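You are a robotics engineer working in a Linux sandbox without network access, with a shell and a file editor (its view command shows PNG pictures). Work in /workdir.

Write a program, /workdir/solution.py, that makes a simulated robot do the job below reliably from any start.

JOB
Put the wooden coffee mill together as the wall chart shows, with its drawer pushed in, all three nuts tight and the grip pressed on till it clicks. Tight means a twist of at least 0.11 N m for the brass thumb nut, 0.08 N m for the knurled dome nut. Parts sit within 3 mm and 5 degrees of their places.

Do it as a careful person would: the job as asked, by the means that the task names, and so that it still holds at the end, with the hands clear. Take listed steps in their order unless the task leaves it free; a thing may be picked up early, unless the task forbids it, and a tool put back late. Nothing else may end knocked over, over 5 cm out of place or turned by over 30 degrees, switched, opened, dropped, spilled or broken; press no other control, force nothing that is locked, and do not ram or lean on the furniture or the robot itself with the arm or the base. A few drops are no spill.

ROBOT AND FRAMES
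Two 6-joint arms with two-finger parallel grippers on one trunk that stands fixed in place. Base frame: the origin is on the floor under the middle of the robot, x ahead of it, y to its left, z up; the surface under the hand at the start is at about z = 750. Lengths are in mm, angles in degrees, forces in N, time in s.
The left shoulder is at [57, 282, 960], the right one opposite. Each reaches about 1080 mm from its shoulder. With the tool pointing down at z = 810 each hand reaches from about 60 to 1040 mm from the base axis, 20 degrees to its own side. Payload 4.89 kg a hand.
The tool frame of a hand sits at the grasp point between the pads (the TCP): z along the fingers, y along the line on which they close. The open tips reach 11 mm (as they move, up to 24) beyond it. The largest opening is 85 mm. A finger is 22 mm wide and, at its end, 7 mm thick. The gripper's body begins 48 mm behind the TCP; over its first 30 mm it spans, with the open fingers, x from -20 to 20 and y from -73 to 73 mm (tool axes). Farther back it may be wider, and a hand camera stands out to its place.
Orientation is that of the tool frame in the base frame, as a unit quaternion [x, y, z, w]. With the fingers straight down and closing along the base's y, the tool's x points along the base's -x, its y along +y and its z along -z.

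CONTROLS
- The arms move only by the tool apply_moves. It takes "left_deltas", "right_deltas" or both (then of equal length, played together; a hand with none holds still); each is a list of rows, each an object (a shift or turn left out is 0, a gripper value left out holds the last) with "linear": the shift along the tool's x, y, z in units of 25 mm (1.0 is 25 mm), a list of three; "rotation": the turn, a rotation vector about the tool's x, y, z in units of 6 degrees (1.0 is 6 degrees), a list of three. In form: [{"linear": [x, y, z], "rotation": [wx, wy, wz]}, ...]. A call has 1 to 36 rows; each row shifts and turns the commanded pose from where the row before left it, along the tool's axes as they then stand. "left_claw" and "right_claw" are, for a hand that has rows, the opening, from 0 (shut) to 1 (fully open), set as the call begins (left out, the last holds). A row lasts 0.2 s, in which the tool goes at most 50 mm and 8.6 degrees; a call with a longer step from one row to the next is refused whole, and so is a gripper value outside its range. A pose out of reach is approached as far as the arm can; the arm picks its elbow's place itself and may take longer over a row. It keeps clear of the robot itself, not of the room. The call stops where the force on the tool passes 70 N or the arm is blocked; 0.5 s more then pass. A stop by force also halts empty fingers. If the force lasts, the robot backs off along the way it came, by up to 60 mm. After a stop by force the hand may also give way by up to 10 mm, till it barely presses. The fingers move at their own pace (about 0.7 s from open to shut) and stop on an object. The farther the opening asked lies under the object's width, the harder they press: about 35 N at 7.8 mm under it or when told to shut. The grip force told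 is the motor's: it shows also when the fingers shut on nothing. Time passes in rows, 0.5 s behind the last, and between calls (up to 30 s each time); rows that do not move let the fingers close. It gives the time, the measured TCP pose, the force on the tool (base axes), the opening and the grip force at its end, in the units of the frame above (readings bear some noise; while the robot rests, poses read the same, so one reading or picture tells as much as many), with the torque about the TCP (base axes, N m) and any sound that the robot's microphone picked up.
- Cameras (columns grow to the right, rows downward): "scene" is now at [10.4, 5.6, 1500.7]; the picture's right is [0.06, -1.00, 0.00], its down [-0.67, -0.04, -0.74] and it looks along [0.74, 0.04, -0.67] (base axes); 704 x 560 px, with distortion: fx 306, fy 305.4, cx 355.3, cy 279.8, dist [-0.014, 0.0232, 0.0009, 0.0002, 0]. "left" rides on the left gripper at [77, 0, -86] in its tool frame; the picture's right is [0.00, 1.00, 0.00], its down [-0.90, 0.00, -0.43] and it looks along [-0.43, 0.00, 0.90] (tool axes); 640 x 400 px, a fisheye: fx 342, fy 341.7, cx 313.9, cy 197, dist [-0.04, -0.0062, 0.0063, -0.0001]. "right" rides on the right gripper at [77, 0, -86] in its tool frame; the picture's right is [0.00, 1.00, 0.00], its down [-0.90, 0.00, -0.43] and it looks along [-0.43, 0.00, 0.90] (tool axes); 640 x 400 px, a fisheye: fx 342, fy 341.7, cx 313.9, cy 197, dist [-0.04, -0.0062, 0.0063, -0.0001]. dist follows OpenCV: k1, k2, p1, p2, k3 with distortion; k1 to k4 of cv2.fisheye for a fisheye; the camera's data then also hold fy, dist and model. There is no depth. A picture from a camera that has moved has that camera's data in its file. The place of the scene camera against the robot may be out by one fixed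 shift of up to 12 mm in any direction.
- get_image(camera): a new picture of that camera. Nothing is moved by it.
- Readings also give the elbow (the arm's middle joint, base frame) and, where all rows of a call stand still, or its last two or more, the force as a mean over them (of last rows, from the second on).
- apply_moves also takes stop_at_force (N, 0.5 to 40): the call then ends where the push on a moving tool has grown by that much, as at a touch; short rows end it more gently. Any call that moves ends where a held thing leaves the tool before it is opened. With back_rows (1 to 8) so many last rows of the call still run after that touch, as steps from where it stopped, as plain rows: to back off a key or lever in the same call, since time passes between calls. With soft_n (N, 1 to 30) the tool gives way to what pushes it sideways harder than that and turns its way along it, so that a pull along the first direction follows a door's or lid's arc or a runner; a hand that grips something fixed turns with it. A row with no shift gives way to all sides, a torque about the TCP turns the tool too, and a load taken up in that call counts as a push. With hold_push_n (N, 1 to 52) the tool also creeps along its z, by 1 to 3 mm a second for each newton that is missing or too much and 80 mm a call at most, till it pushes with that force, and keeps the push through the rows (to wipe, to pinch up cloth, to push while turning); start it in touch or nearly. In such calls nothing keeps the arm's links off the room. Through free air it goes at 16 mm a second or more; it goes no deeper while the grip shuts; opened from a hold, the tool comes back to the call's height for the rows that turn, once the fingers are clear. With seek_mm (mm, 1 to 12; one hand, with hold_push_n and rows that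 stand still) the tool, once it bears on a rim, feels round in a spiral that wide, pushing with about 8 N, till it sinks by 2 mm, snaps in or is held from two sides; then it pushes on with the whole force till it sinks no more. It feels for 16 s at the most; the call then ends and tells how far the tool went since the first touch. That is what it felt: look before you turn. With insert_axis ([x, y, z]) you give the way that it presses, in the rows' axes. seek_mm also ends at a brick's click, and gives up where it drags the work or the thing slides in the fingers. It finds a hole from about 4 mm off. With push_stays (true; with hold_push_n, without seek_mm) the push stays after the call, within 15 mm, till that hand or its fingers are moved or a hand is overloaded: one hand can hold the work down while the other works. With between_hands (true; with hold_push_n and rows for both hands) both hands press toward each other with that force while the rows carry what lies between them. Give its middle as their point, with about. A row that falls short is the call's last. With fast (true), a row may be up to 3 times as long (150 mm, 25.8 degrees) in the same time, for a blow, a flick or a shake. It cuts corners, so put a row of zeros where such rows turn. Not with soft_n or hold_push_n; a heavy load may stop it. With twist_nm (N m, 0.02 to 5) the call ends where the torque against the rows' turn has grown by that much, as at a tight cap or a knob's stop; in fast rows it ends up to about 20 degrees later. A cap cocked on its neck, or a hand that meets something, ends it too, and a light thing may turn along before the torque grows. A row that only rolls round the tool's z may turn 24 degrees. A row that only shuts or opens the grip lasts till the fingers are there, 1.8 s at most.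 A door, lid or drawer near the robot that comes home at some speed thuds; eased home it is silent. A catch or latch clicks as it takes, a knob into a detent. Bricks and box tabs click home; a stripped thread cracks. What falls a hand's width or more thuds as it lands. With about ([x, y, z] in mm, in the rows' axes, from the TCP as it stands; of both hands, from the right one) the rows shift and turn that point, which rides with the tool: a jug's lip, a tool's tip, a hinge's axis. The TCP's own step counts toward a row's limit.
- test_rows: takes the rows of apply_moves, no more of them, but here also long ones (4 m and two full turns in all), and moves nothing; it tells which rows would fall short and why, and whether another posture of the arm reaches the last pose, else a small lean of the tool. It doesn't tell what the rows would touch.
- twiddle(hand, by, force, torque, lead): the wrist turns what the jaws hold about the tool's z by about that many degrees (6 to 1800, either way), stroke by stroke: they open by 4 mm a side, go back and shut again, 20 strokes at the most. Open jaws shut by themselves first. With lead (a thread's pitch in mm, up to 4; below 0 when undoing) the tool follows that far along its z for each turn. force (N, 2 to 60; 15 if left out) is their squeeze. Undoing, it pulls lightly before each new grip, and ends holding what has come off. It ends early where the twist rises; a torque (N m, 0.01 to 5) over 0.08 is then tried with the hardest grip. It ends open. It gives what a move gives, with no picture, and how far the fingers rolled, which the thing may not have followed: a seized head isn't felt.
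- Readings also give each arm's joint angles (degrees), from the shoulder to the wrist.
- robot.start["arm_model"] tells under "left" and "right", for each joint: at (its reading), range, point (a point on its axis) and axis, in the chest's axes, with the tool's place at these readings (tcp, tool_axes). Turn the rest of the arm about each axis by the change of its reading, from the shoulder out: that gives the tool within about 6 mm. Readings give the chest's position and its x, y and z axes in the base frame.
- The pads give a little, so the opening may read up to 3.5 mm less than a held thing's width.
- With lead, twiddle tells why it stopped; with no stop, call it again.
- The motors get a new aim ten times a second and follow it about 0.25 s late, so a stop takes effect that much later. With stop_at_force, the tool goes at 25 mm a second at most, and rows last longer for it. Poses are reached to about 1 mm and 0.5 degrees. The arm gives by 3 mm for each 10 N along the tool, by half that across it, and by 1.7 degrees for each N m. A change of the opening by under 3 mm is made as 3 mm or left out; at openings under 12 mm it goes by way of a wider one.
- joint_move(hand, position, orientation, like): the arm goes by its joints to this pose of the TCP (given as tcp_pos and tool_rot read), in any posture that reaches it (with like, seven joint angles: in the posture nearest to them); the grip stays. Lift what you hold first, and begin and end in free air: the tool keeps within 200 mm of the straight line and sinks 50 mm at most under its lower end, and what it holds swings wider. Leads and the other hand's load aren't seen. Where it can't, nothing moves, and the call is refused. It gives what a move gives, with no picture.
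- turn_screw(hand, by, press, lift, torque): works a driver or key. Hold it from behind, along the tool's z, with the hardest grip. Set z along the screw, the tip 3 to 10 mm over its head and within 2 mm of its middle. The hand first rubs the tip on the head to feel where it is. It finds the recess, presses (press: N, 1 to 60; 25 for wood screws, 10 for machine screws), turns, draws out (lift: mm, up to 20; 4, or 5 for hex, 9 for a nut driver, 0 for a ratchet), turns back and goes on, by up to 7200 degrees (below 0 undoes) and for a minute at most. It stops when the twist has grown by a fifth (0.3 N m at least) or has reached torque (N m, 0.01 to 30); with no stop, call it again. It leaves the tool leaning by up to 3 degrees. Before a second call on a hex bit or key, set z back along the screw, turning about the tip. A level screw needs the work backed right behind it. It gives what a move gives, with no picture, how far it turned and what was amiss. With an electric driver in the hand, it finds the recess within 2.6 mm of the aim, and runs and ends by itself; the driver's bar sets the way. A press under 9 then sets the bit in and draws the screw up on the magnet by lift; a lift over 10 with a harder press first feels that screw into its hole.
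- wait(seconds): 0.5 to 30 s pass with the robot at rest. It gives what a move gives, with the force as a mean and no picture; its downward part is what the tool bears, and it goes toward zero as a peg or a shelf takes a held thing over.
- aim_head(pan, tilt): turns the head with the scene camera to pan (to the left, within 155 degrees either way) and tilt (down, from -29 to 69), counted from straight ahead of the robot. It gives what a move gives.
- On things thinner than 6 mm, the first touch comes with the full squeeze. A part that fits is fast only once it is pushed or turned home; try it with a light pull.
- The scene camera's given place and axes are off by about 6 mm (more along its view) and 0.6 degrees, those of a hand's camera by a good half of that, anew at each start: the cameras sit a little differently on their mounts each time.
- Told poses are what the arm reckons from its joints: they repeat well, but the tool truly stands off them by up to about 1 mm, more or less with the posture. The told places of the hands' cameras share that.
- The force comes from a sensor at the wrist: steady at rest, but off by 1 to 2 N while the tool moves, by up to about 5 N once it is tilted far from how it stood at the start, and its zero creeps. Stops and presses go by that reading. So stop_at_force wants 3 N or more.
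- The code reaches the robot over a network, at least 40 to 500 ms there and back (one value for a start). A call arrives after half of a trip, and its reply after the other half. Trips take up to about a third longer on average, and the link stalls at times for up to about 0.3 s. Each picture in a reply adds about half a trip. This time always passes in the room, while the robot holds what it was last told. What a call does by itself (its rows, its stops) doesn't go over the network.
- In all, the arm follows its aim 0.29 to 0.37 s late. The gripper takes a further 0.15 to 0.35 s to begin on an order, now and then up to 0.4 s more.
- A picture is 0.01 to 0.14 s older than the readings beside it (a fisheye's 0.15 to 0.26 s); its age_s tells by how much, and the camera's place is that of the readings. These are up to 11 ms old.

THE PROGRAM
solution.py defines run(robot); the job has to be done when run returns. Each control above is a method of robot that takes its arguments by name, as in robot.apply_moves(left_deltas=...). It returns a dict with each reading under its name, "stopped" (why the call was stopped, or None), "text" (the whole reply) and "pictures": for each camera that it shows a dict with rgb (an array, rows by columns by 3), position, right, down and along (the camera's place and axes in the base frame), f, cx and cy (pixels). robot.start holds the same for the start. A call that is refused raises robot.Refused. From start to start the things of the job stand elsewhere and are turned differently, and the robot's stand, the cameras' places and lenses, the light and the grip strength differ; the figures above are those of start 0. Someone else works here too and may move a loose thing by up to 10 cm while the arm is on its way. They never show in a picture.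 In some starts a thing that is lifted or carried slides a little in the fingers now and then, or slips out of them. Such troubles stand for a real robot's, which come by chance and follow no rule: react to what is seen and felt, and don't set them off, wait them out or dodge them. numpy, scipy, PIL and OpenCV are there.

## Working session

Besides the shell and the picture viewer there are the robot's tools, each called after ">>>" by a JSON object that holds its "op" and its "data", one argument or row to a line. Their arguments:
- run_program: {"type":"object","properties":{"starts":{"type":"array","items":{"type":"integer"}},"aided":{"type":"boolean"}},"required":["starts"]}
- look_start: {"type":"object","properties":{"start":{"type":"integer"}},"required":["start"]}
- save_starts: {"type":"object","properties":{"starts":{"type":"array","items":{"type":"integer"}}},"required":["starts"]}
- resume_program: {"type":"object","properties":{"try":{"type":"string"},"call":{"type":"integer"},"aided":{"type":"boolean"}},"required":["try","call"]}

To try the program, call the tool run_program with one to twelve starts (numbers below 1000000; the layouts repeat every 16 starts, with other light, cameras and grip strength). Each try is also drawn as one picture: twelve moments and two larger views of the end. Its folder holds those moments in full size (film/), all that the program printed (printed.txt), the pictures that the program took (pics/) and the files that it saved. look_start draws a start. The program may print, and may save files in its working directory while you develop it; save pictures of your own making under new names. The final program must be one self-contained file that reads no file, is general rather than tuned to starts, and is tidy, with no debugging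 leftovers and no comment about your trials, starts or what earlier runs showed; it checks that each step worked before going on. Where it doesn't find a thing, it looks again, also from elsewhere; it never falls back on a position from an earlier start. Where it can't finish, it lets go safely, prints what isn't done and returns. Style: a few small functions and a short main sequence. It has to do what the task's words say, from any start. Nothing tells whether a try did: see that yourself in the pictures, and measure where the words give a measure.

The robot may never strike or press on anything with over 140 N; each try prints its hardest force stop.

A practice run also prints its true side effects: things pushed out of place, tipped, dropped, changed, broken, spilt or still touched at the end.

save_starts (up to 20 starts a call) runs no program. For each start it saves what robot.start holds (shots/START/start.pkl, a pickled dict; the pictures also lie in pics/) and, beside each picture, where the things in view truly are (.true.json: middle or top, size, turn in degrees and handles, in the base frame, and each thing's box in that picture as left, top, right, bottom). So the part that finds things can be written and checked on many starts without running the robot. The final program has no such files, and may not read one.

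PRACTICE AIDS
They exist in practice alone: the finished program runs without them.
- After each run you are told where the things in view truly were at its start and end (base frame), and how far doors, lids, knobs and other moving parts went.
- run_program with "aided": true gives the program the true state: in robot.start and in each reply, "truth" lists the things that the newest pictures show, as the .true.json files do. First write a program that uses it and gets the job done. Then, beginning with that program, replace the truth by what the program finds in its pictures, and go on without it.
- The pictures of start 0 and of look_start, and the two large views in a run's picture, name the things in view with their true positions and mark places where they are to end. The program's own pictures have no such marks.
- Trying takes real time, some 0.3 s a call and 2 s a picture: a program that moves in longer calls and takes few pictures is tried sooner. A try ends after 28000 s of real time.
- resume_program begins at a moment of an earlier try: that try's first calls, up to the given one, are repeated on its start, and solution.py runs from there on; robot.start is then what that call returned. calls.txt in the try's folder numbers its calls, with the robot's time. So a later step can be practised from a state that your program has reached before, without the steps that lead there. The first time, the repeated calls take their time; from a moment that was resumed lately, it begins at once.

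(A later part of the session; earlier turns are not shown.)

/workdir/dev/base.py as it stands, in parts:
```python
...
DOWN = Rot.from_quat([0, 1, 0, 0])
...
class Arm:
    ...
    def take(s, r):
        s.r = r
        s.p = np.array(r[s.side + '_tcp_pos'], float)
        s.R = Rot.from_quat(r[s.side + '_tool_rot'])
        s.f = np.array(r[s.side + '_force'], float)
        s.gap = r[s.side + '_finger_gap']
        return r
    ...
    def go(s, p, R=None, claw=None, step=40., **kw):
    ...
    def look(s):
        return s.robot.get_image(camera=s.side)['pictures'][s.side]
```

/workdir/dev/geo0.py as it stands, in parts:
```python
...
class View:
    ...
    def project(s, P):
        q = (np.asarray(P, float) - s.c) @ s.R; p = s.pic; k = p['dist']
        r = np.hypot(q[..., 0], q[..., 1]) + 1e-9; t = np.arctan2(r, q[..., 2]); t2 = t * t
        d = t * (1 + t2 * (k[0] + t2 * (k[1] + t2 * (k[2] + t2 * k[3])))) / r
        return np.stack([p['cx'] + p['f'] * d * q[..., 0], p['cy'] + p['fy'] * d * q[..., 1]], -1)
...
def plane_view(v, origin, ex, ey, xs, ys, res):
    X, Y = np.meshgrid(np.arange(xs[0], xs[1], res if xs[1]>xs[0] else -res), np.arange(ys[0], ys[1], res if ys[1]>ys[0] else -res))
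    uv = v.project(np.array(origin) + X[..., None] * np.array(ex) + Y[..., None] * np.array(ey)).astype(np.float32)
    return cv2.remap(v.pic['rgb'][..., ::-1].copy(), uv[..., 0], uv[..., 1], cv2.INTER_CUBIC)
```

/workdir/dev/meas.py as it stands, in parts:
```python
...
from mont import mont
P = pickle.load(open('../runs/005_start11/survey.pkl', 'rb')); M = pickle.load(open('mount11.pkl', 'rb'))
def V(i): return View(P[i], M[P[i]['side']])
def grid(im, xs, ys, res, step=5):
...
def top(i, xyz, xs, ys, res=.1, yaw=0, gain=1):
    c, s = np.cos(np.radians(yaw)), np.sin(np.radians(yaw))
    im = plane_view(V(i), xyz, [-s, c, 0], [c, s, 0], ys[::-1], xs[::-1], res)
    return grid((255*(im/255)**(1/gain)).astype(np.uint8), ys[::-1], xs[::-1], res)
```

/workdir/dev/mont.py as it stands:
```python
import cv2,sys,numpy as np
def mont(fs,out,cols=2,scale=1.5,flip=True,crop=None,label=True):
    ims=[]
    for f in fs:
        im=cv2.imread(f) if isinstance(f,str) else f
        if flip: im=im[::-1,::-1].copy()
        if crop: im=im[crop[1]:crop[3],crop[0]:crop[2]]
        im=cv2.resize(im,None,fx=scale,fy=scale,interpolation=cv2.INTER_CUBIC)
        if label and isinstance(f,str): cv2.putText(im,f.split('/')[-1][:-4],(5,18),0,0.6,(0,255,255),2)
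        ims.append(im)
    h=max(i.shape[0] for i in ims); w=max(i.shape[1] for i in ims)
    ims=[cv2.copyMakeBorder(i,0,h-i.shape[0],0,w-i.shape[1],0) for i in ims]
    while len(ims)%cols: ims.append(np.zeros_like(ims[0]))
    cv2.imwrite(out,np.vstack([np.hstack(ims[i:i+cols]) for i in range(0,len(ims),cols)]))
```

View /workdir/pics/a.png

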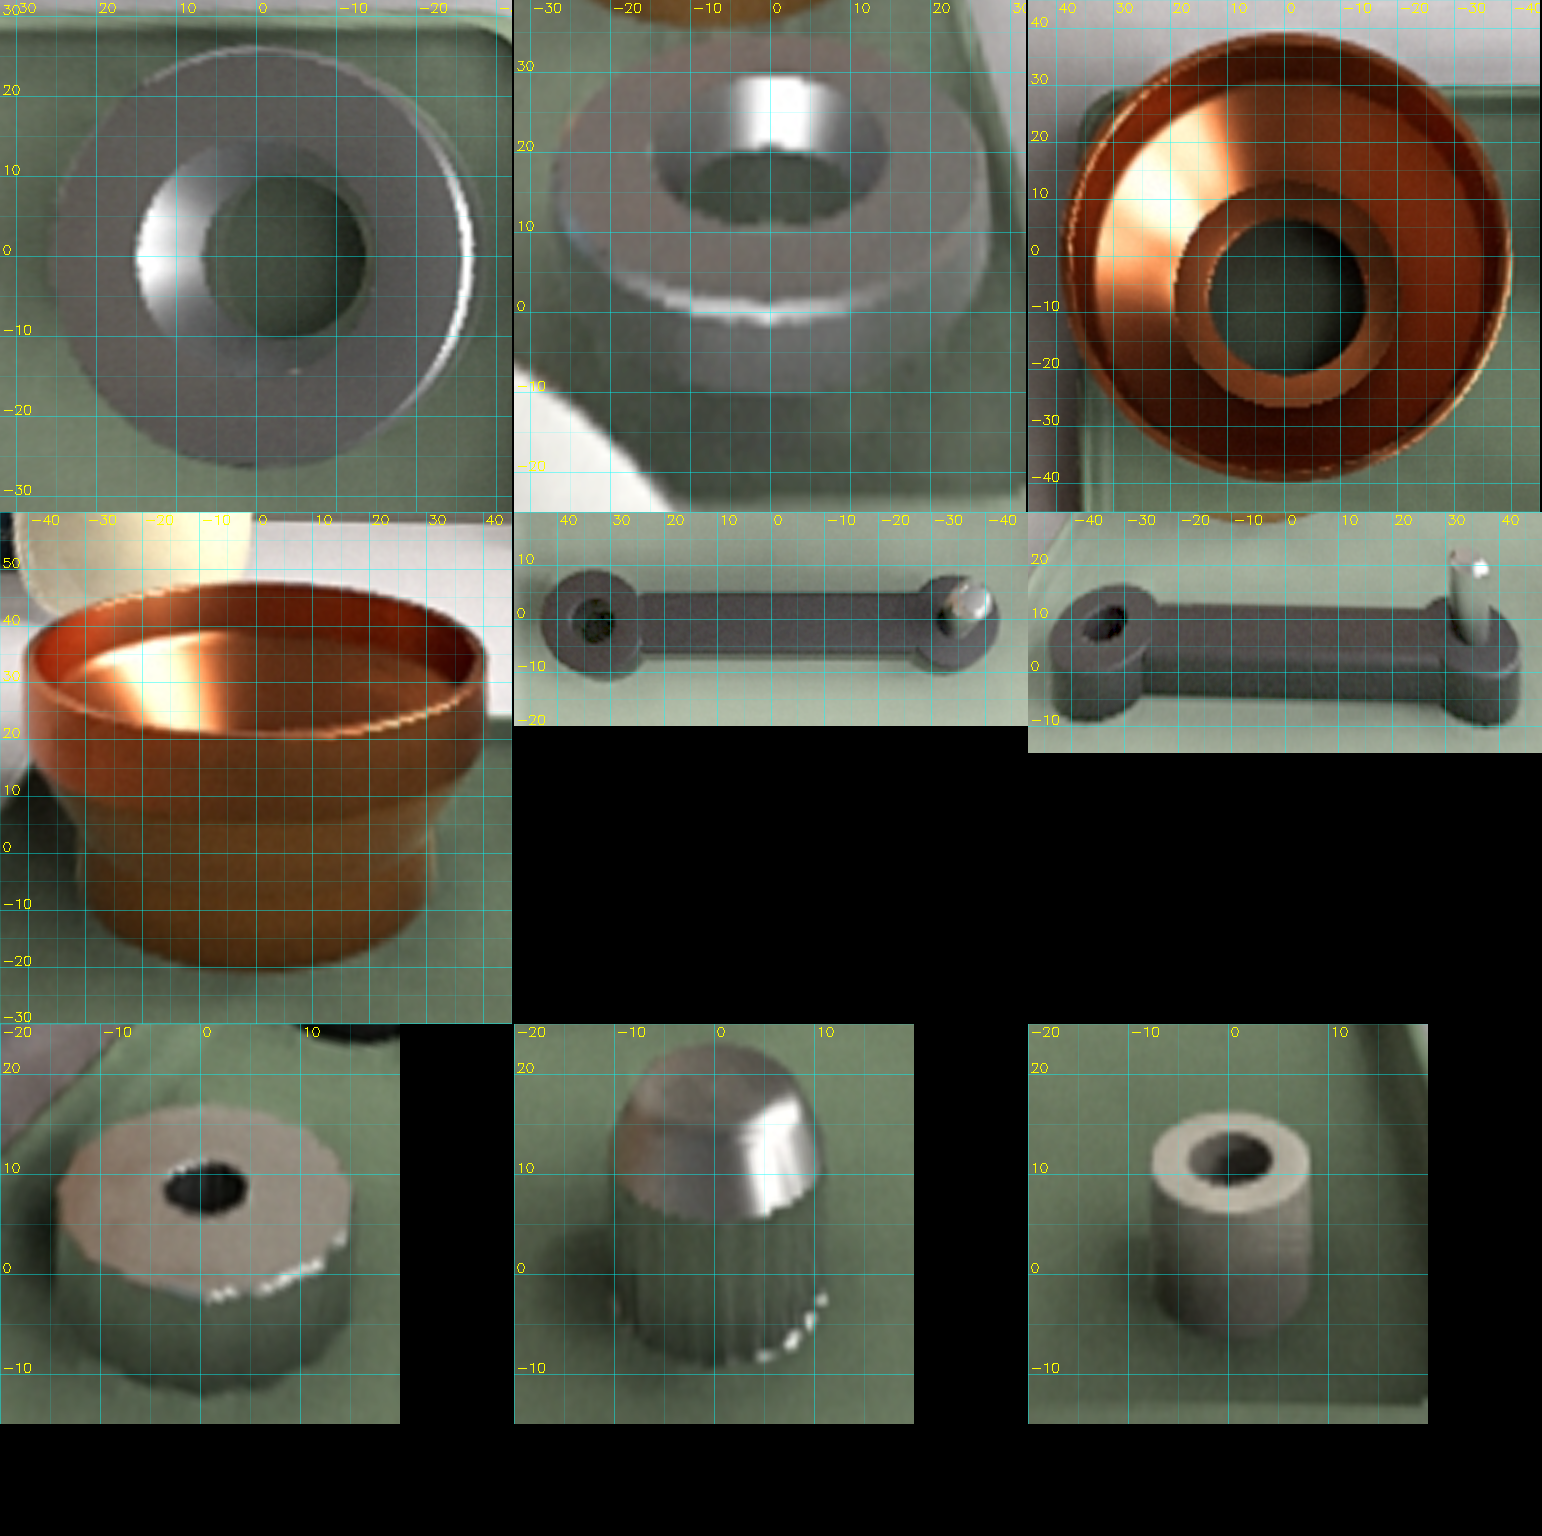

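View /workdir/pics/b.png

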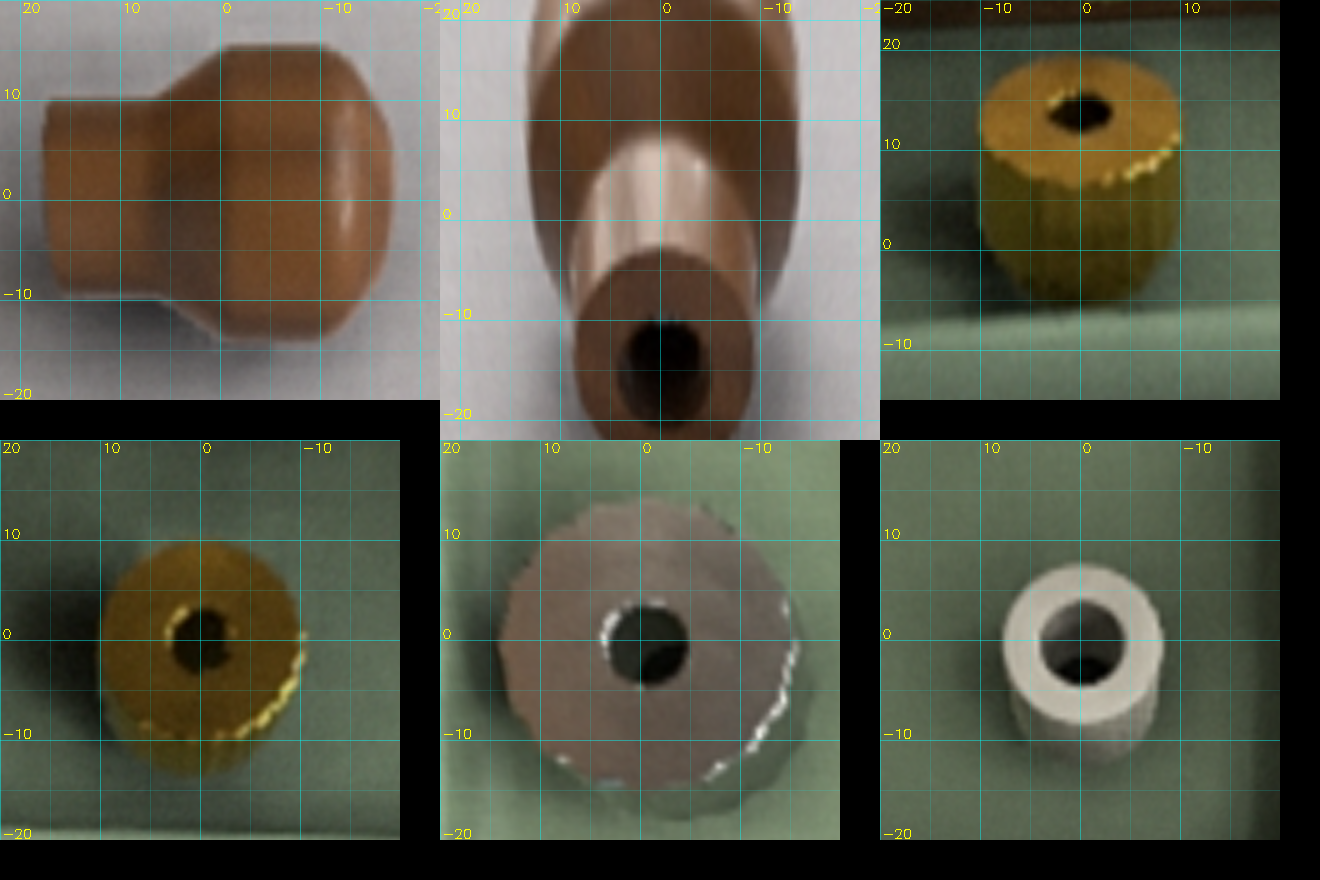

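```bash
cd /workdir; cat > dev/e4.py <<'E'
def run(robot):
    np.set_printoptions(precision=2, suppress=True)
    R = Arm(robot, 'right')
    def mv(v, n=1, pad=0, **kw):
        r = R.take(robot.apply_moves(right_deltas=[{'linear': (DOWN.inv().apply(v) / 25 / n).tolist()}] * n + [{}] * pad, **kw)); return r
    cmd = R.p.copy()
    mv(np.array([520, -150, 850.]) - cmd, 10); cmd = np.array([520, -150, 850.]); print(R.p - cmd)
    for i in range(12):
        mv([0.2, 0, 0]); cmd += [0.2, 0, 0]; print('small', R.p - cmd, R.p)
    rng = np.random.default_rng(0)
    for i in range(14):
        v = rng.normal(size=3) * (20 if i < 8 else 2); mv(v, 3, pad=0 if i % 2 else 2); cmd += v; e = R.p - cmd
        R.take(robot.wait(seconds=0.5)); print('big', i % 2, e, R.p - cmd, (R.R * DOWN.inv()).as_rotvec(degrees=True))
    v = np.array([520, -150, 790.]) - cmd; mv(v, 5, right_claw=0); cmd += v; print(R.p - cmd, R.gap)
    R.take(robot.wait(seconds=1)); R.look()
    r = mv([0, 0, -30], 10, stop_at_force=4); print(r['text'], r['stopped'])
    r = R.take(robot.wait(seconds=1)); print(R.p, R.f)
    mv([0, 0, 0]); print(R.p, R.f)
    p = R.p.copy(); mv([0, 0, 10], 2); print(R.p - p, R.f)
    for c in (0.12, 0.25, 0.5, 0.75, 0.95):
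        mv([0, 0, 10], 2); mv([0,0,0], right_claw=c); print('gap', c, R.gap); R.look()
        r = mv([0, 0, -40], 20, stop_at_force=4); print(R.p, R.f, r['stopped'], r['t'])
        mv([0, 0, 10], 2)
    mv([0, 0, 20], 2); mv([0,0,0], right_claw=0)
    R.go([520, -150, 950]); R.go([790, 20, 950]); R.go([790, 20, 845])
    r = mv([-30, 0, 0], 10, stop_at_force=15); print(R.p, R.f, r['stopped'])
    for i in range(4):
        r = mv([-20, 0, 0], 8, pad=2, stop_at_force=15); print(R.p, R.f, r['stopped'])
    R.go(R.p + [20, 0, 0]); R.go(R.p + [0, 0, 130], claw=1); R.look()
E
cat dev/base.py dev/e4.py > solution.py
```

```text
(no output)
```

>>> {"op": "run_program", "data": {
  "starts": [11]
}}

```text
start 11: the program ran to its end; ended at 147 s after 86 calls; force stops 0; side effects: none; picture: runs/006_start11/film.png
truly, at the start (base frame, mm): coffee mill body middle [690.0, 20.0, 820.0], turned -90.0 degrees; grounds drawer middle [716.0, 227.0, 773.0], turned -92.0 degrees; black bridge middle [689.0, 134.0, 765.0], turned -2.0 degrees; mill spindle middle [727.0, -215.0, 813.0], turned -90.0 degrees; grinding ring middle [799.0, -211.0, 764.0], turned -90.0 degrees; copper hopper middle [787.0, -113.0, 773.0], turned -90.0 degrees; white spacer middle [630.0, -221.0, 760.0], turned -60.0 degrees; setting wheel middle [655.0, -91.0, 758.0], turned 100.0 degrees; mill crank middle [714.0, -123.0, 765.0], turned -90.0 degrees; brass thumb nut middle [623.0, 258.0, 761.0], turned -92.0 degrees; brass thumb nut middle [621.0, 206.0, 761.0], turned -92.0 degrees; knurled dome nut middle [652.0, -155.0, 764.0], turned -135.0 degrees; wooden crank grip middle [547.0, -85.0, 763.0], turned -107.0 degrees; mug middle [670.0, 345.0, 797.0], turned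 110.0 degrees; left mill tray middle [691.0, 194.0, 756.0], turned -92.0 degrees; opened yoghurt bottle middle [815.0, 250.0, 799.0], turned 80.0 degrees
truly, at the end (base frame, mm): coffee mill body middle [612.0, 19.0, 820.0], turned -90.0 degrees; grounds drawer middle [716.0, 227.0, 773.0], turned -92.0 degrees; black bridge middle [689.0, 134.0, 765.0], turned -2.0 degrees; mill spindle middle [727.0, -215.0, 813.0], turned -90.0 degrees; grinding ring middle [799.0, -211.0, 764.0], turned -90.0 degrees; copper hopper middle [787.0, -113.0, 773.0], turned -90.0 degrees; white spacer middle [630.0, -221.0, 760.0], turned -60.0 degrees; setting wheel middle [655.0, -91.0, 758.0], turned 100.0 degrees; mill crank middle [714.0, -123.0, 765.0], turned -90.0 degrees; brass thumb nut middle [623.0, 258.0, 761.0], turned -92.0 degrees; brass thumb nut middle [621.0, 206.0, 761.0], turned -92.0 degrees; knurled dome nut middle [652.0, -155.0, 764.0], turned -135.0 degrees; wooden crank grip middle [547.0, -85.0, 763.0], turned -107.0 degrees; mug middle [670.0, 345.0, 797.0], turned 110.0 degrees; left mill tray middle [691.0, 194.0, 756.0], turned -92.0 degrees; right mill tray middle [719.0, -157.0, 759.0], turned -90.0 degrees
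5.0, 90.1, 16.0]
right_elbow: [244.1, -360.2, 1338.0]
right joints allow a turn about the tool's z of: [160.0, -190.0]
chest position: [0.1, -0.2, 959.9]
chest axes: [[1.0, 0.0, 0.0], [0.0, 1.0, 0.0], [0.0, 0.0, 1.0]]
head pan, tilt: [-2.6, 46.8]
stopped in row 8 (right hand): the force on the tool changed by as much as was asked; the commanded pose now lies on the row's line, as far along as the tool got stopped in row 8 (right hand): the force on the tool changed by as much as was asked; the commanded pose now lies on the row's line, as far along as the tool got
[ 519.7 -149.3  773.9] [-0.2 -0.6  0.4]
[ 519.7 -149.3  773.9] [-0.2 -0.5  0.4]
[-0.3  0.2  9.4] [-0.1  0.  -0.2]
gap 0.12 9.9
[ 519.4 -149.3  774.3] [ 0.7 -0.3  0.6] stopped in row 12 (right hand): the force on the tool changed by as much as was asked; the commanded pose now lies on the row's line, as far along as the tool got 81.3
gap 0.25 20.7
[ 519.3 -149.2  773.9] [ 0.2 -0.1  0.7] stopped in row 12 (right hand): the force on the tool changed by as much as was asked; the commanded pose now lies on the row's line, as far along as the tool got 89.8
gap 0.5 42.8
[ 519.5 -149.3  772.1] [0.4 0.  0.9] stopped in row 13 (right hand): the force on the tool changed by as much as was asked; the commanded pose now lies on the row's line, as far along as the tool got 98.6
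gap 0.75 63.9
[ 519.4 -149.3  768.2] [ 0.  -0.4  0.7] stopped in row 15 (right hand): the force on the tool changed by as much as was asked; the commanded pose now lies on the row's line, as far along as the tool got 107.5
gap 0.95 80.7
[ 519.2 -149.1  762.6] [-0.1 -0.7  1.6] stopped in row 15 (right hand): the force on the tool changed by as much as was asked; the commanded pose now lies on the row's line, as far along as the tool got 116.5
right go [ 520. -150.  950.] -> [ 519.8 -150.6  950.2] rot err 0.23 [-0.4 -0.7  0.4] 0.0 None [] 123.3
right go [790.  20. 950.] -> [790.2  19.7 950.7] rot err 0.11 [-0.1 -0.3  0.2] 0.0 None [] 126.1
right go [790.  20. 845.] -> [790.6  20.  845. ] rot err 0.00 [ 0.6 -0.8  0.5] 0.0 None [] 127.7
[760.9  20.5 845. ] [ 1.9 -0.1 -0.3] None
[742.9  20.  846.4] [ 6.5 -0.8  0.9] None
[722.6  20.  846.5] [ 6.  -0.7  0.5] None
[702.6  20.2 846.2] [ 6.9 -0.3  1.1] None
[682.4  20.1 845.8] [ 7.2 -0.9  1. ] None
right go [702.4  20.1 845.8] -> [700.1  20.2 844.9] rot err 0.36 [ 0.3 -0.5  0. ] 0.0 None [] 144.2
right go [700.1  20.2 974.9] -> [700.2  20.  975. ] rot err 0.41 [ 0.1 -0.4 -0.4] 85.1 None [] 146.0
```

```bash
cd /workdir; cat runs/006*/printed.txt | head -75
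```

```text
[0.  0.6 0.4]
small [-0.6  0.2  0.1] [ 519.6 -149.8  850.1]
small [-0.8  0.2  0.1] [ 519.6 -149.8  850.1]
small [-0.1  0.1  0.2] [ 520.5 -149.9  850.2]
small [-0.4  0.2  0.3] [ 520.4 -149.8  850.3]
small [-0.6  0.2  0.2] [ 520.4 -149.8  850.2]
small [-0.8  0.2  0.2] [ 520.4 -149.8  850.2]
small [-0.   0.2  0. ] [ 521.4 -149.8  850. ]
small [-0.4  0.2  0. ] [ 521.2 -149.8  850. ]
small [-0.6  0.2  0. ] [ 521.2 -149.8  850. ]
small [-0.8  0.2  0. ] [ 521.2 -149.8  850. ]
small [0.1 0.2 0.3] [ 522.3 -149.8  850.3]
small [-0.1  0.2  0.3] [ 522.3 -149.8  850.3]
big 0 [-0.71  0.74 -0.21] [-0.71  0.74 -0.31] [0. 0. 0.]
big 1 [-0.81  0.56 -0.14] [-0.81  0.66 -0.04] [0. 0. 0.]
big 0 [-0.19  0.01  0.23] [-0.19 -0.09  0.33] [0. 0. 0.]
big 1 [-0.08  0.08 -0.09] [ 0.02  0.08 -0.09] [0. 0. 0.]
big 0 [-0.48  0.66  0.73] [-0.48  0.56  0.73] [0. 0. 0.]
big 1 [-0.54  0.44  0.55] [-0.54  0.44  0.55] [0. 0. 0.]
big 0 [-0.77  0.29  0.02] [-0.67  0.29  0.12] [0. 0. 0.]
big 1 [-0.6   0.29 -0.11] [-0.5   0.19 -0.01] [0. 0. 0.]
big 0 [-0.91  0.01 -0.02] [-0.91  0.01  0.08] [0. 0. 0.]
big 1 [-0.06  1.32 -0.36] [-0.06  1.22 -0.36] [0. 0. 0.]
big 0 [-0.64  0.94 -0.04] [-0.64  0.84 -0.04] [0. 0. 0.]
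big 1 [-0.73  0.31 -0.85] [-0.73  0.31 -0.85] [0. 0. 0.]
big 0 [-0.22  0.67 -0.62] [-0.22  0.57 -0.62] [0. 0. 0.]
big 1 [-0.31  0.89 -0.35] [-0.31  0.89 -0.35] [0. 0. 0.]
[-0.5  0.2 -0.5] 0.0
t: 69.8
left_tcp_pos: [622.6, 237.8, 1044.1]
left_tool_rot: [0.0, 1.0, 0.0, 0.0]
left_force: [0.1, 0.1, -0.2]
left_ft_torque: [-0.03, 0.02, 0.01]
left_finger_gap: 85.1
left_gripper_force: 0.1
left_joint angles: [4.8, 12.8, 0.0, 90.2, 102.9, 90.0, 4.8]
left_elbow: [153.1, 405.0, 1374.0]
right_tcp_pos: [519.7, -149.3, 773.9]
right_tool_rot: [0.0, 1.0, -0.001, -0.002]
right_force: [-0.1, -0.4, 0.9]
right_ft_torque: [0.09, -0.08, 0.01]
right_finger_gap: 0.0
right_gripper_force: 25.8
right_joint angles: [16.0, 27.1, 0.0, 118.1, 145.0, 90.1, 16.0]
right_elbow: [244.1, -360.2, 1338.0]
right joints allow a turn about the tool's z of: [160.0, -190.0]
chest position: [0.1, -0.2, 959.9]
chest axes: [[1.0, 0.0, 0.0], [0.0, 1.0, 0.0], [0.0, 0.0, 1.0]]
head pan, tilt: [-2.6, 46.8]
stopped in row 8 (right hand): the force on the tool changed by as much as was asked; the commanded pose now lies on the row's line, as far along as the tool got stopped in row 8 (right hand): the force on the tool changed by as much as was asked; the commanded pose now lies on the row's line, as far along as the tool got
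[ 519.7 -149.3  773.9] [-0.2 -0.6  0.4]
[ 519.7 -149.3  773.9] [-0.2 -0.5  0.4]
[-0.3  0.2  9.4] [-0.1  0.  -0.2]
gap 0.12 9.9
[ 519.4 -149.3  774.3] [ 0.7 -0.3  0.6] stopped in row 12 (right hand): the force on the tool changed by as much as was asked; the commanded pose now lies on the row's line, as far along as the tool got 81.3
gap 0.25 20.7
[ 519.3 -149.2  773.9] [ 0.2 -0.1  0.7] stopped in row 12 (right hand): the force on the tool changed by as much as was asked; the commanded pose now lies on the row's line, as far along as the tool got 89.8
gap 0.5 42.8
[ 519.5 -149.3  772.1] [0.4 0.  0.9] stopped in row 13 (right hand): the force on the tool changed by as much as was asked; the commanded pose now lies on the row's line, as far along as the tool got 98.6
gap 0.75 63.9
[ 519.4 -149.3  768.2] [ 0.  -0.4  0.7] stopped in row 15 (right hand): the force on the tool changed by as much as was asked; the commanded pose now lies on the row's line, as far along as the tool got 107.5
gap 0.95 80.7
[ 519.2 -149.1  762.6] [-0.1 -0.7  1.6] stopped in row 15 (right hand): the force on the tool changed by as much as was asked; the commanded pose now lies on the row's line, as far along as the tool got 116.5
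right go [ 520. -150.  950.] -> [ 519.8 -150.6  950.2] rot err 0.23 [-0.4 -0.7  0.4] 0.0 None [] 123.3
right go [790.  20. 950.] -> [790.2  19.7 950.7] rot err 0.11 [-0.1 -0.3  0.2] 0.0 None [] 126.1
right go [790.  20. 845.] -> [790.6  20.  845. ] rot err 0.00 [ 0.6 -0.8  0.5] 0.0 None [] 127.7
[760.9  20.5 845. ] [ 1.9 -0.1 -0.3] None
[742.9  20.  846.4] [ 6.5 -0.8  0.9] None
[722.6  20.  846.5] [ 6.  -0.7  0.5] None
[702.6  20.2 846.2] [ 6.9 -0.3  1.1] None
[682.4  20.1 845.8] [ 7.2 -0.9  1. ] None
right go [702.4  20.1 845.8] -> [700.1  20.2 844.9] rot err 0.36 [ 0.3 -0.5  0. ] 0.0 None [] 144.2
right go [700.1  20.2 974.9] -> [700.2  20.  975. ] rot err 0.41 [ 0.1 -0.4 -0.4] 85.1 None [] 146.0
```

```bash
cd /workdir/dev; python3 -c "
from meas import *
mont([top(30,(703.7,198.3,793),(-70,70),(-55,55),.2,-2,1.3),top(33,(688.7,133.3,769),(-70,70),(-20,20),.2,-2,2.2),
grid(plane_view(V(6),[688.7-56,19.7,750],[0,-1,0],[0,0,1],(-70,70),(95,-15),.2),(-70,70),(95,-15),.2),
grid(plane_view(V(31),[703.7-40,199.7,754],[0,-1,0],[0,0,1],(-55,55),(70,-25),.2),(-55,55),(70,-25),.2),
(255*(top(4,(688.7,19.7,812),(-30,30),(-30,30),.12,0,3)/255)).astype(np.uint8),
cv2.resize(P[32]['rgb'][::-1,::-1,::-1][80:330,170:470],None,fx=2.3,fy=2.3,interpolation=cv2.INTER_CUBIC)
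],'../pics/a.png',3,1,False)
"
```

```text
(no output)
```

View /workdir/pics/a.png

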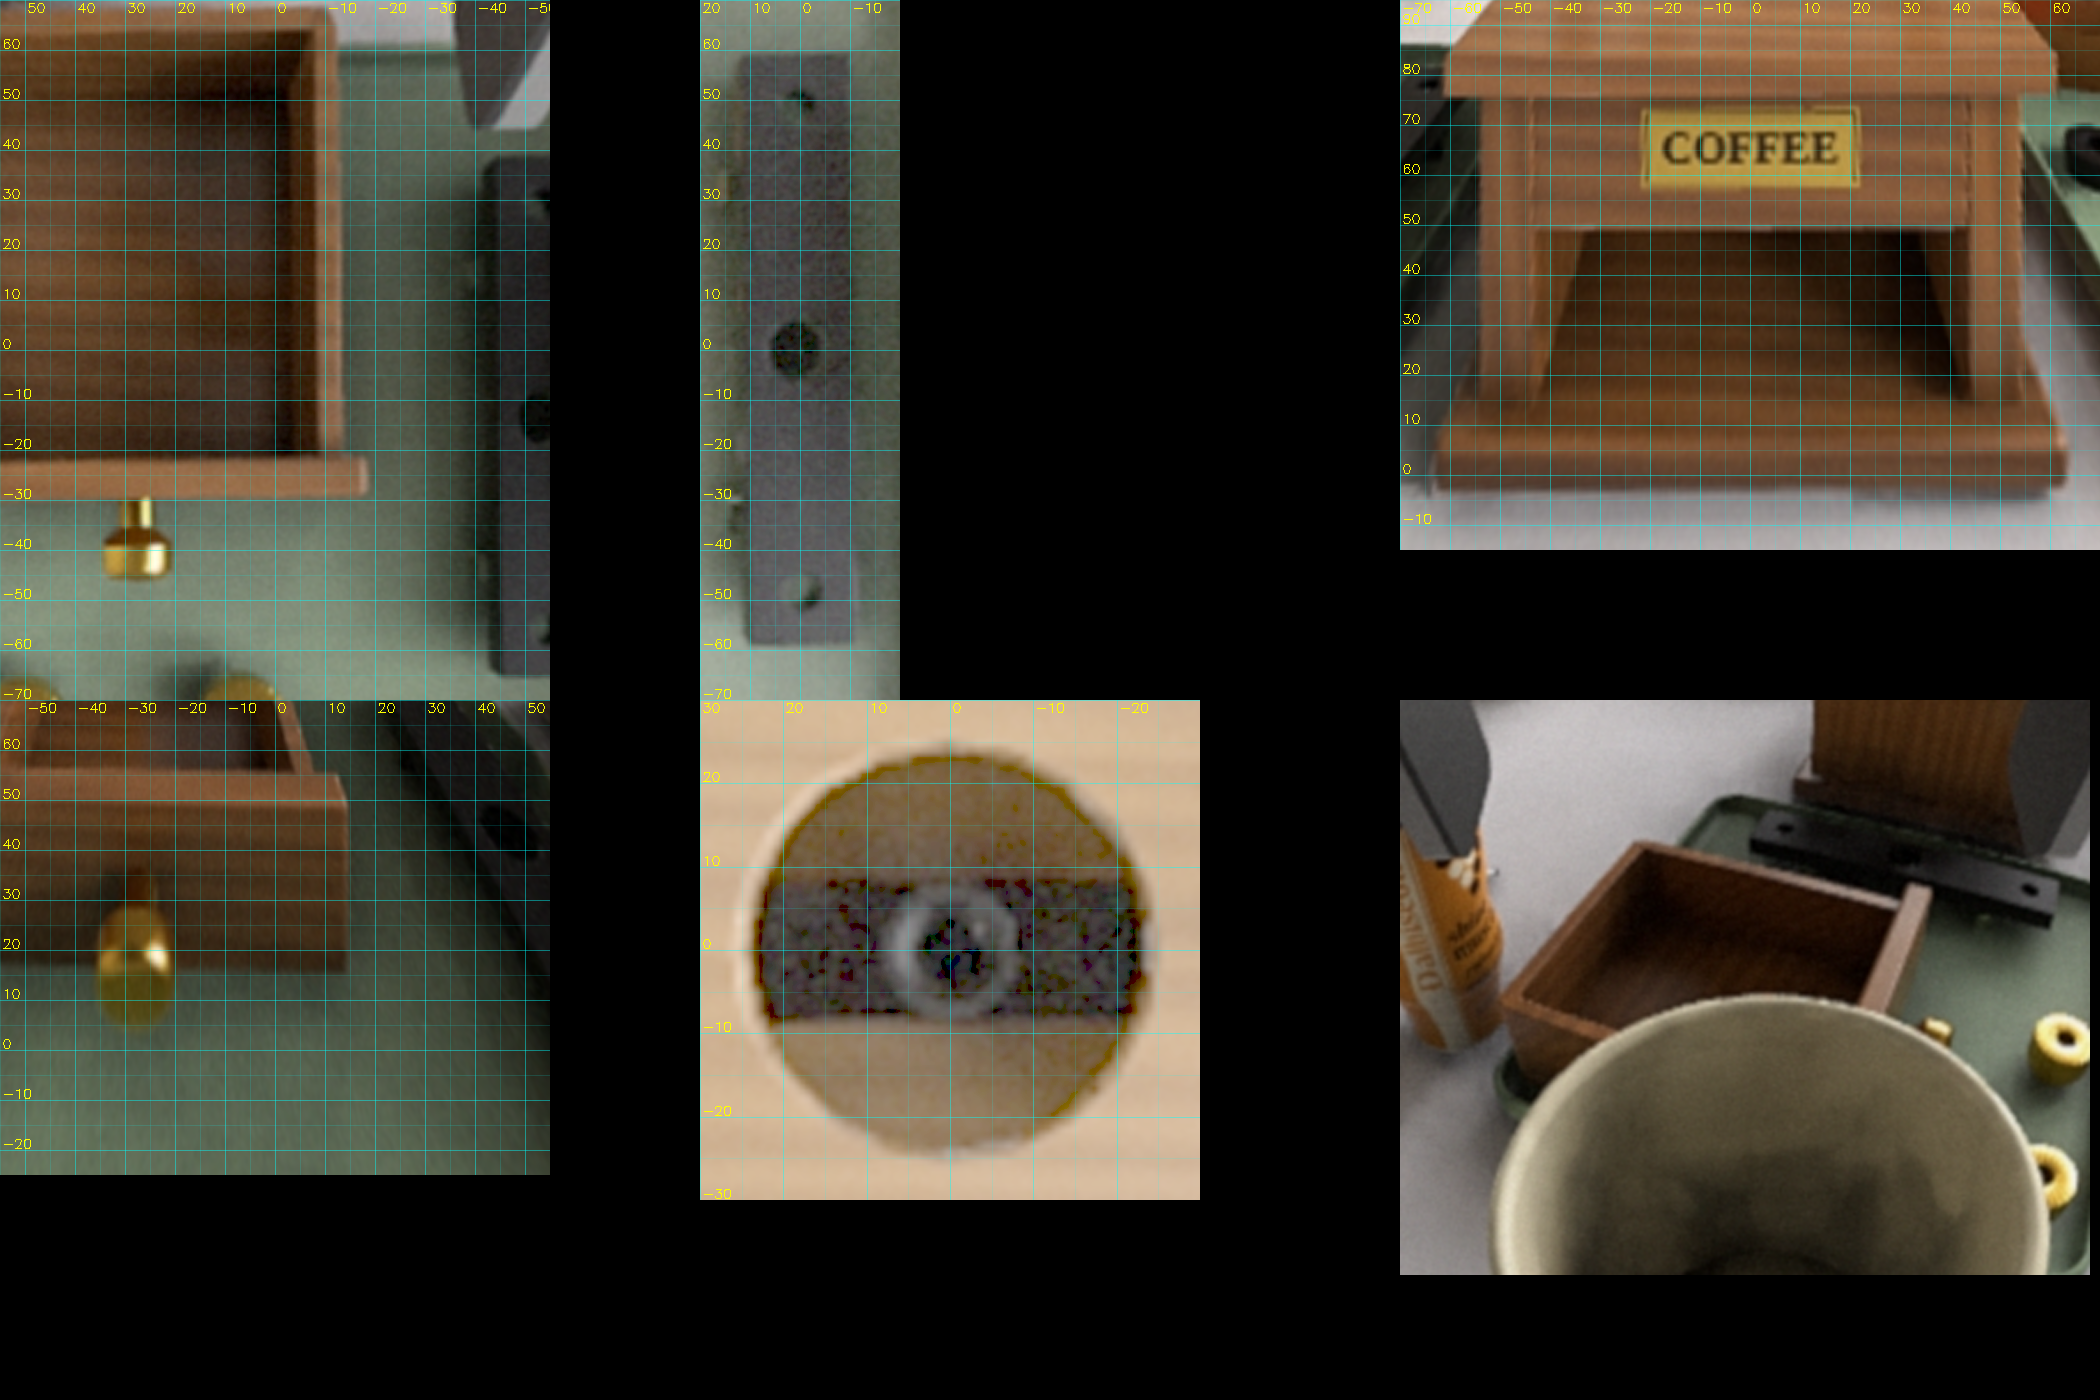

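```bash
cd /workdir/dev; python3 -c "
from meas import *
mont([top(30,(715.7,226.3,793),(-70,70),(-55,55),.16,-2,1.3),
grid(plane_view(V(31),[715.7-40,227.7,754],[-0.035,-1,0],[0,0,1],(-55,55),(70,-25),.16),(-55,55),(70,-25),.16),
cv2.resize((255*(P[21]['rgb'][::-1,::-1,::-1][0:160,20:220]/255)**.6).astype(np.uint8),None,fx=3.5,fy=3.5,interpolation=cv2.INTER_CUBIC)
],'../pics/a.png',3,1,False)
import glob
mont([ (255*(cv2.imread(f)/255)**.6).astype(np.uint8) for f in sorted(glob.glob('../runs/006_start11/pics/*right.png'))[1:7]],'../pics/b.png',3,1,True,(0,0,640,200))
"
```

```text
(no output)
```

View /workdir/pics/a.png

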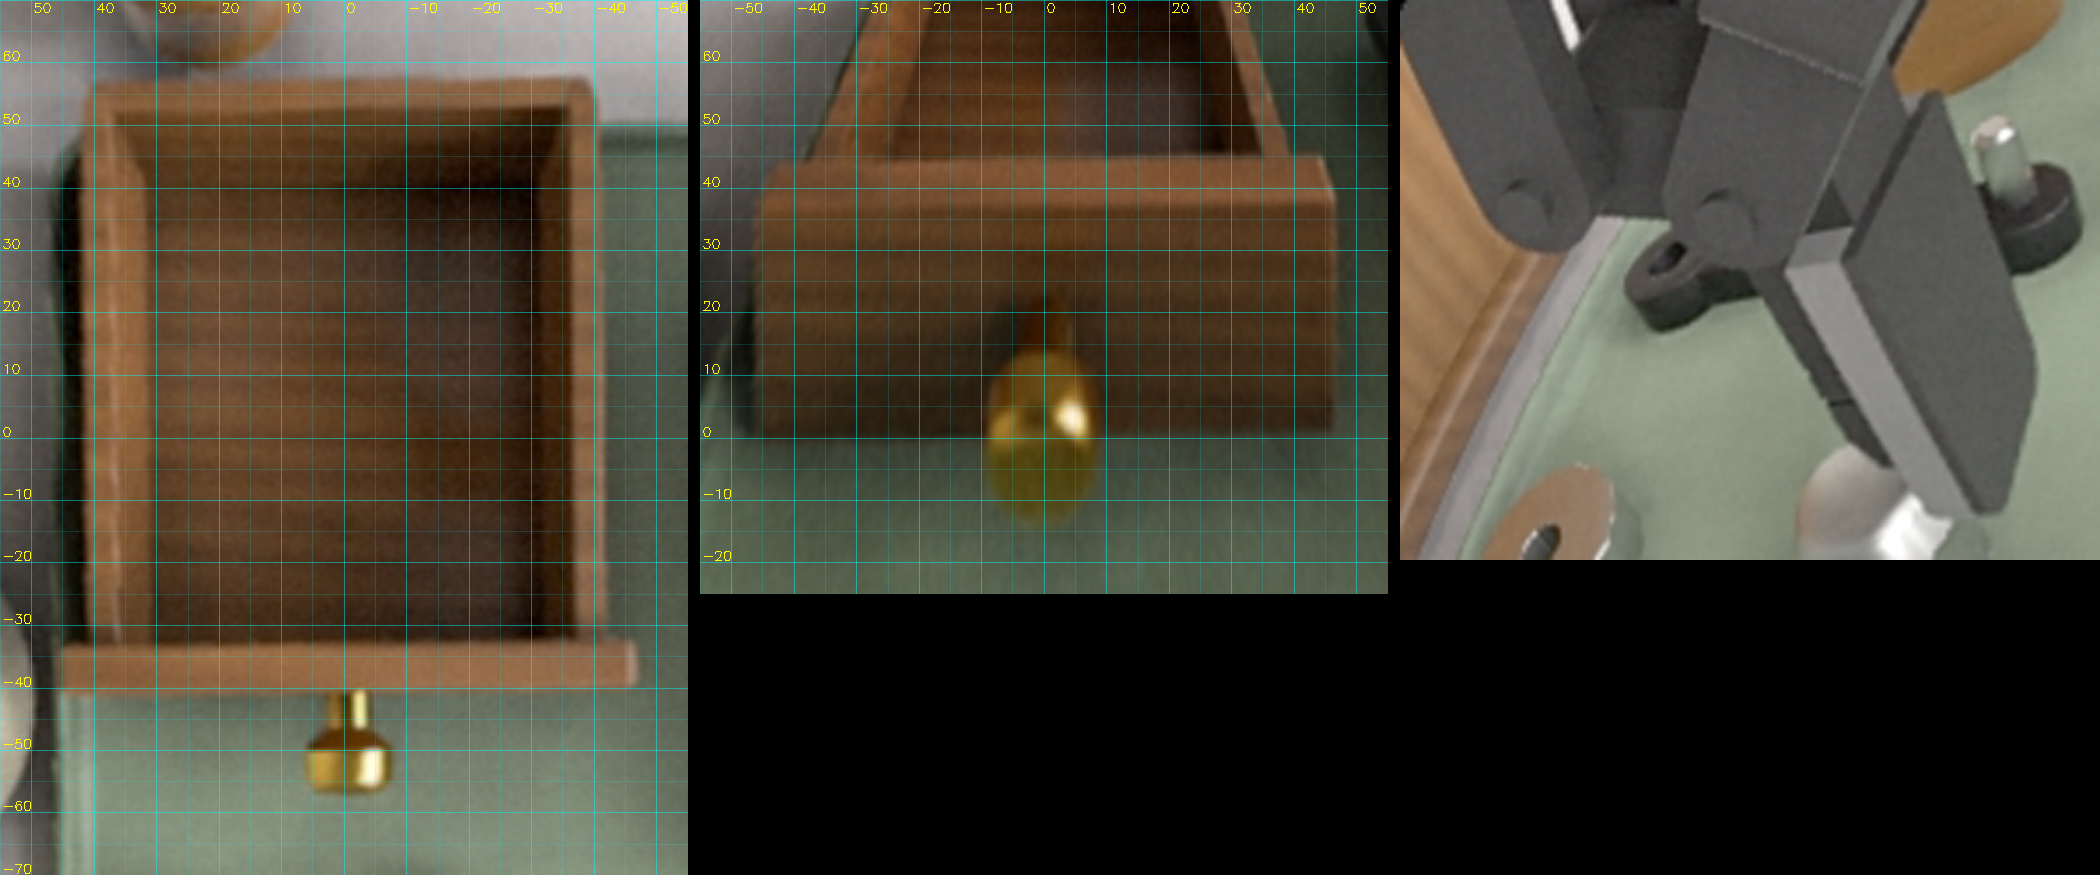

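View /workdir/pics/b.png

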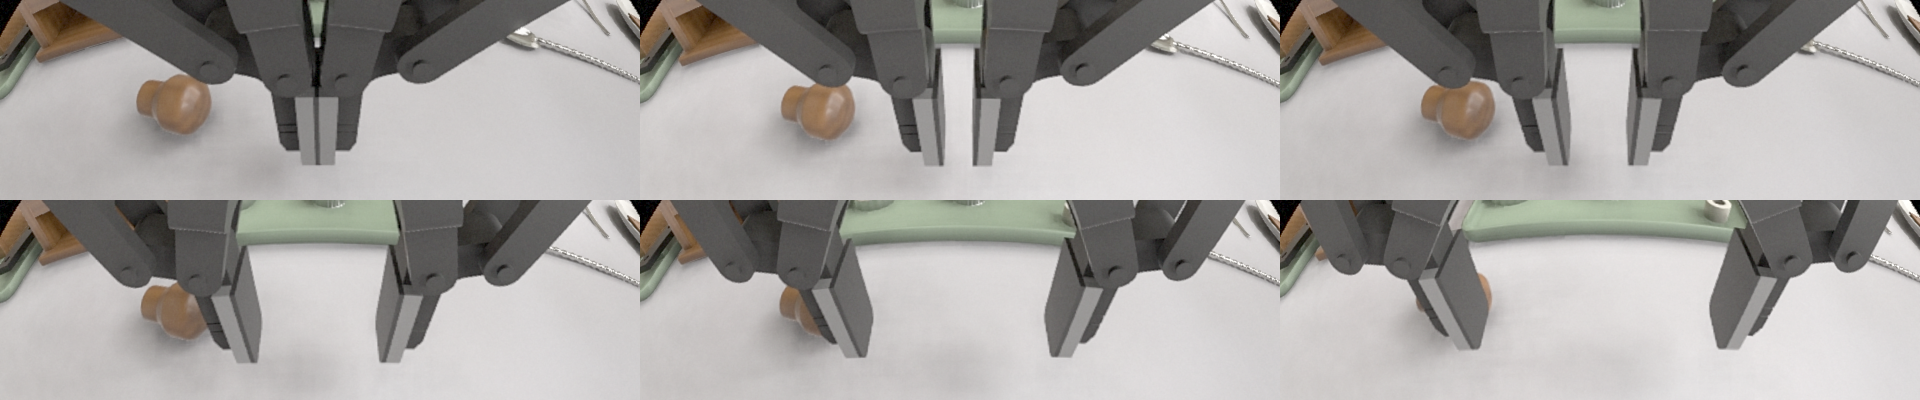

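```bash
cd /workdir/dev; cat > p1_geometry.py <<'E'
import cv2
import numpy as np
from scipy.spatial.transform import Rotation

# ---------------------------------------------------------------- poses (4 x 4, mm and degrees)

X, Y, Z = np.eye(3)


def shift(x=0., y=0., z=0.):
    T = np.eye(4)
    T[:3, 3] = x, y, z
    return T


def turn(x=0., y=0., z=0.):
    T = np.eye(4)
    T[:3, :3] = Rotation.from_rotvec([x, y, z], degrees=True).as_matrix()
    return T


def carry(T, points):
    return np.asarray(points, float) @ T[:3, :3].T + T[:3, 3]


def rotvec(T):
    return Rotation.from_matrix(T[:3, :3]).as_rotvec(degrees=True)


def heading(v):
    return np.degrees(np.arctan2(v[1], v[0]))


def lean(T):
    return np.degrees(np.arccos(np.clip(T[2, 2], -1, 1)))


def wrap(angle, period=360):
    return (angle + period / 2) % period - period / 2


def unit(v):
    return v / (np.linalg.norm(v, axis=-1, keepdims=True) + 1e-9)


inv, norm = np.linalg.inv, np.linalg.norm

# ---------------------------------------------------------------- solids


def line(a, b, step):
    """Points on a straight edge, each with its direction."""
    a, b = np.asarray(a, float), np.asarray(b, float)
    n = max(1, int(norm(b - a) / step))
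    return np.hstack([a + np.outer((np.arange(n) + .5) / n, b - a), np.tile(unit(b - a), (n, 1))])


def circle(x, y, z, r, step):
    a = np.linspace(0, 2 * np.pi, max(10, int(2 * np.pi * r / step)), endpoint=False)
    c, s = np.cos(a), np.sin(a)
    return np.column_stack([x + r * c, y + r * s, z + 0 * a, -s, c, 0 * a])


class Box:
    """A block between two corners, with upright bores (x, y, radius)."""

    def __init__(self, lo, hi, bores=(), place=np.eye(4)):
        self.lo, self.hi, self.bores, self.place = np.minimum(lo, hi), np.maximum(lo, hi), bores, place
        self.hull = carry(place, [[x, y, z] for x in (lo[0], hi[0]) for y in (lo[1], hi[1]) for z in (lo[2], hi[2])])
        self.back = inv(place)

    def holds(self, P):
        inside = ((P > self.lo + .1) & (P < self.hi - .1)).all(-1)
        for x, y, r in self.bores:
            inside &= np.hypot(P[..., 0] - x, P[..., 1] - y) > r + .1
        return inside

    def edges(self, eye, step):
        corners = carry(self.back, self.hull)
        found = [line(corners[i], corners[i + d], step) for d in (1, 2, 4) for i in range(8) if not i & d]
        return np.vstack(found + [circle(x, y, self.hi[2], r, step / 2) for x, y, r in self.bores])


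class Lathe:
    """A closed outline of (radius, height) corners, turned about the z axis."""

    def __init__(self, outline, place=np.eye(4)):
        self.outline, self.place, self.back = np.array(outline, float), place, inv(place)
        self.hull = carry(place, np.vstack([circle(0, 0, z, r, r / 4)[:, :3] for r, z in outline if r]))
        self.low = self.outline[:, 1].min() - 1
        cells = np.round((self.outline - [0, self.low]) * 10).astype(np.int32)
        section = cv2.fillPoly(np.zeros(cells.max(0)[::-1] + 10, np.uint8), [cells], 1)
        self.section = cv2.erode(section, np.ones((5, 5), np.uint8)).astype(bool)

    def holds(self, P):
        rows, columns = self.section.shape
        return self.section[np.clip((P[..., 2] - self.low) * 10 + .5, 0, rows - 1).astype(int),
                            np.minimum(np.hypot(P[..., 0], P[..., 1]) * 10 + .5, columns - 1).astype(int)]

    def edges(self, eye, step):
        found = [circle(0, 0, z, r, step) for r, z in self.outline if r]
        for (r0, z0), (r1, z1) in zip(self.outline, self.outline[1:]):
            if z1 > z0 + 1 and r0 and r1:
                graze = (r0 + (r1 - r0) / (z1 - z0) * (eye[2] - z0)) / (np.hypot(eye[0], eye[1]) + 1e-9)
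                for a in np.arctan2(eye[1], eye[0]) + np.arccos(np.clip(graze, -1, 1)) * np.array([-1, 1]):
                    c, s = np.cos(a), np.sin(a)
                    found += [line([r0 * c, r0 * s, z0], [r1 * c, r1 * s, z1], step * .7)] * int(abs(graze) < 1)
        return np.vstack(found)


def tube(r, z0, z1, bore=0., place=np.eye(4)):
    return Lathe([(bore, z0), (r, z0), (r, z1), (bore, z1)], place)


class Shape:
    def __init__(self, *pieces):
        self.pieces = pieces
        self.hull = np.vstack([p.hull for p in pieces])
        self.middle = (self.hull.min(0) + self.hull.max(0)) / 2
        self.radius = norm(self.hull - self.middle, axis=1).max()

    def hides(self, points, eye):
        """Which of the points cannot be seen from the eye (both in the shape's frame)."""
        way = unit(eye - points)
        near = ((self.middle - points) * way).sum(1)
        chord = self.radius ** 2 + near ** 2 - ((self.middle - points) ** 2).sum(1)
        maybe = (chord > 0) & (near + self.radius > 0)
        start = np.maximum(near[maybe] - np.sqrt(chord[maybe]), 0)
        end = np.minimum(near[maybe] + np.sqrt(chord[maybe]), norm(eye - points[maybe], axis=1))
        t = start[:, None] + np.outer(end - start, np.linspace(0, 1, 20 + int(self.radius * .6)) ** 1.6)
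        probes = points[maybe, None] + t[..., None] * way[maybe, None]
        hidden = np.zeros(len(points), bool)
        hidden[maybe] = np.any([p.holds(carry(p.back, probes)).any(1) for p in self.pieces], 0)
        return hidden

    def edges(self, T, eye, others=(), step=None):
        """The edge points (own frame) and their directions that show from the eye, past other (shape, pose)s."""
        own_eye, found = carry(inv(T), eye), []
        for p in self.pieces:
            e = p.edges(carry(p.back, own_eye), step or 1.2 + self.radius / 25)
            found.append(np.hstack([carry(p.place, e[:, :3]), e[:, 3:] @ p.place[:3, :3].T]))
        e = np.vstack(found)
        for shape, pose in ((self, T), *others):
            e = e[~shape.hides(carry(inv(pose) @ T, e[:, :3]), carry(inv(pose), eye))]
        return e[:, :3], e[:, 3:]
E
cat > fing0.py <<'E'
from p1_geometry import *
import geo0, pickle
from mont import mont
from scipy.optimize import least_squares
np.set_printoptions(precision=2, suppress=True, linewidth=150)
P = pickle.load(open('../runs/005_start11/survey.pkl', 'rb')); M = pickle.load(open('mount11.pkl', 'rb'))
ims=[]
for i in (0, 25):
    p = P[i]; v = geo0.View(p, M[p['side']])
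    T = np.eye(4); T[:3,:3] = Rotation.from_quat(p['R']).as_matrix(); T[:3,3] = p['tcp']
    print(carry(inv(T), v.c), carry(inv(T), p['position']), T[:3,:3].T@v.R0)
    S = Shape(Box([-11,42.5,-26.5],[11,50,11]), Box([-11,-42.5,-26.5],[11,-50,11]), *[tube(6,0,1,place=shift(x,s*y,z)@turn(y=90)) for s in (-1,1) for x,y,z in ((19,68.2-5.5,-40),(10,68.2+12,-46.5))])
    e, t = S.edges(T, v.c, step=1.5)
    im = cv2.resize((255*(p['rgb'][..., ::-1]/255)**.6).astype(np.uint8), None, fx=3, fy=3, interpolation=cv2.INTER_CUBIC)
    for q in v.project(carry(T, e)): cv2.circle(im, tuple((q*3+1).round().astype(int)), 1, (0,0,255), -1)
    ims.append(im[3*235:])
mont(ims, '../pics/a.png', 1, 1)
E
python3 fing0.py
```

```text
[ 72.96  -1.89 -78.03] [ 77.8   0.  -86.2] [[-0.   -0.9  -0.43]
 [ 1.   -0.   -0.  ]
 [ 0.   -0.43  0.9 ]]
[ 74.26  -2.47 -81.96] [ 76.63  -0.65 -86.45] [[ 0.   -0.9  -0.43]
 [ 1.    0.    0.  ]
 [-0.   -0.43  0.9 ]]
```

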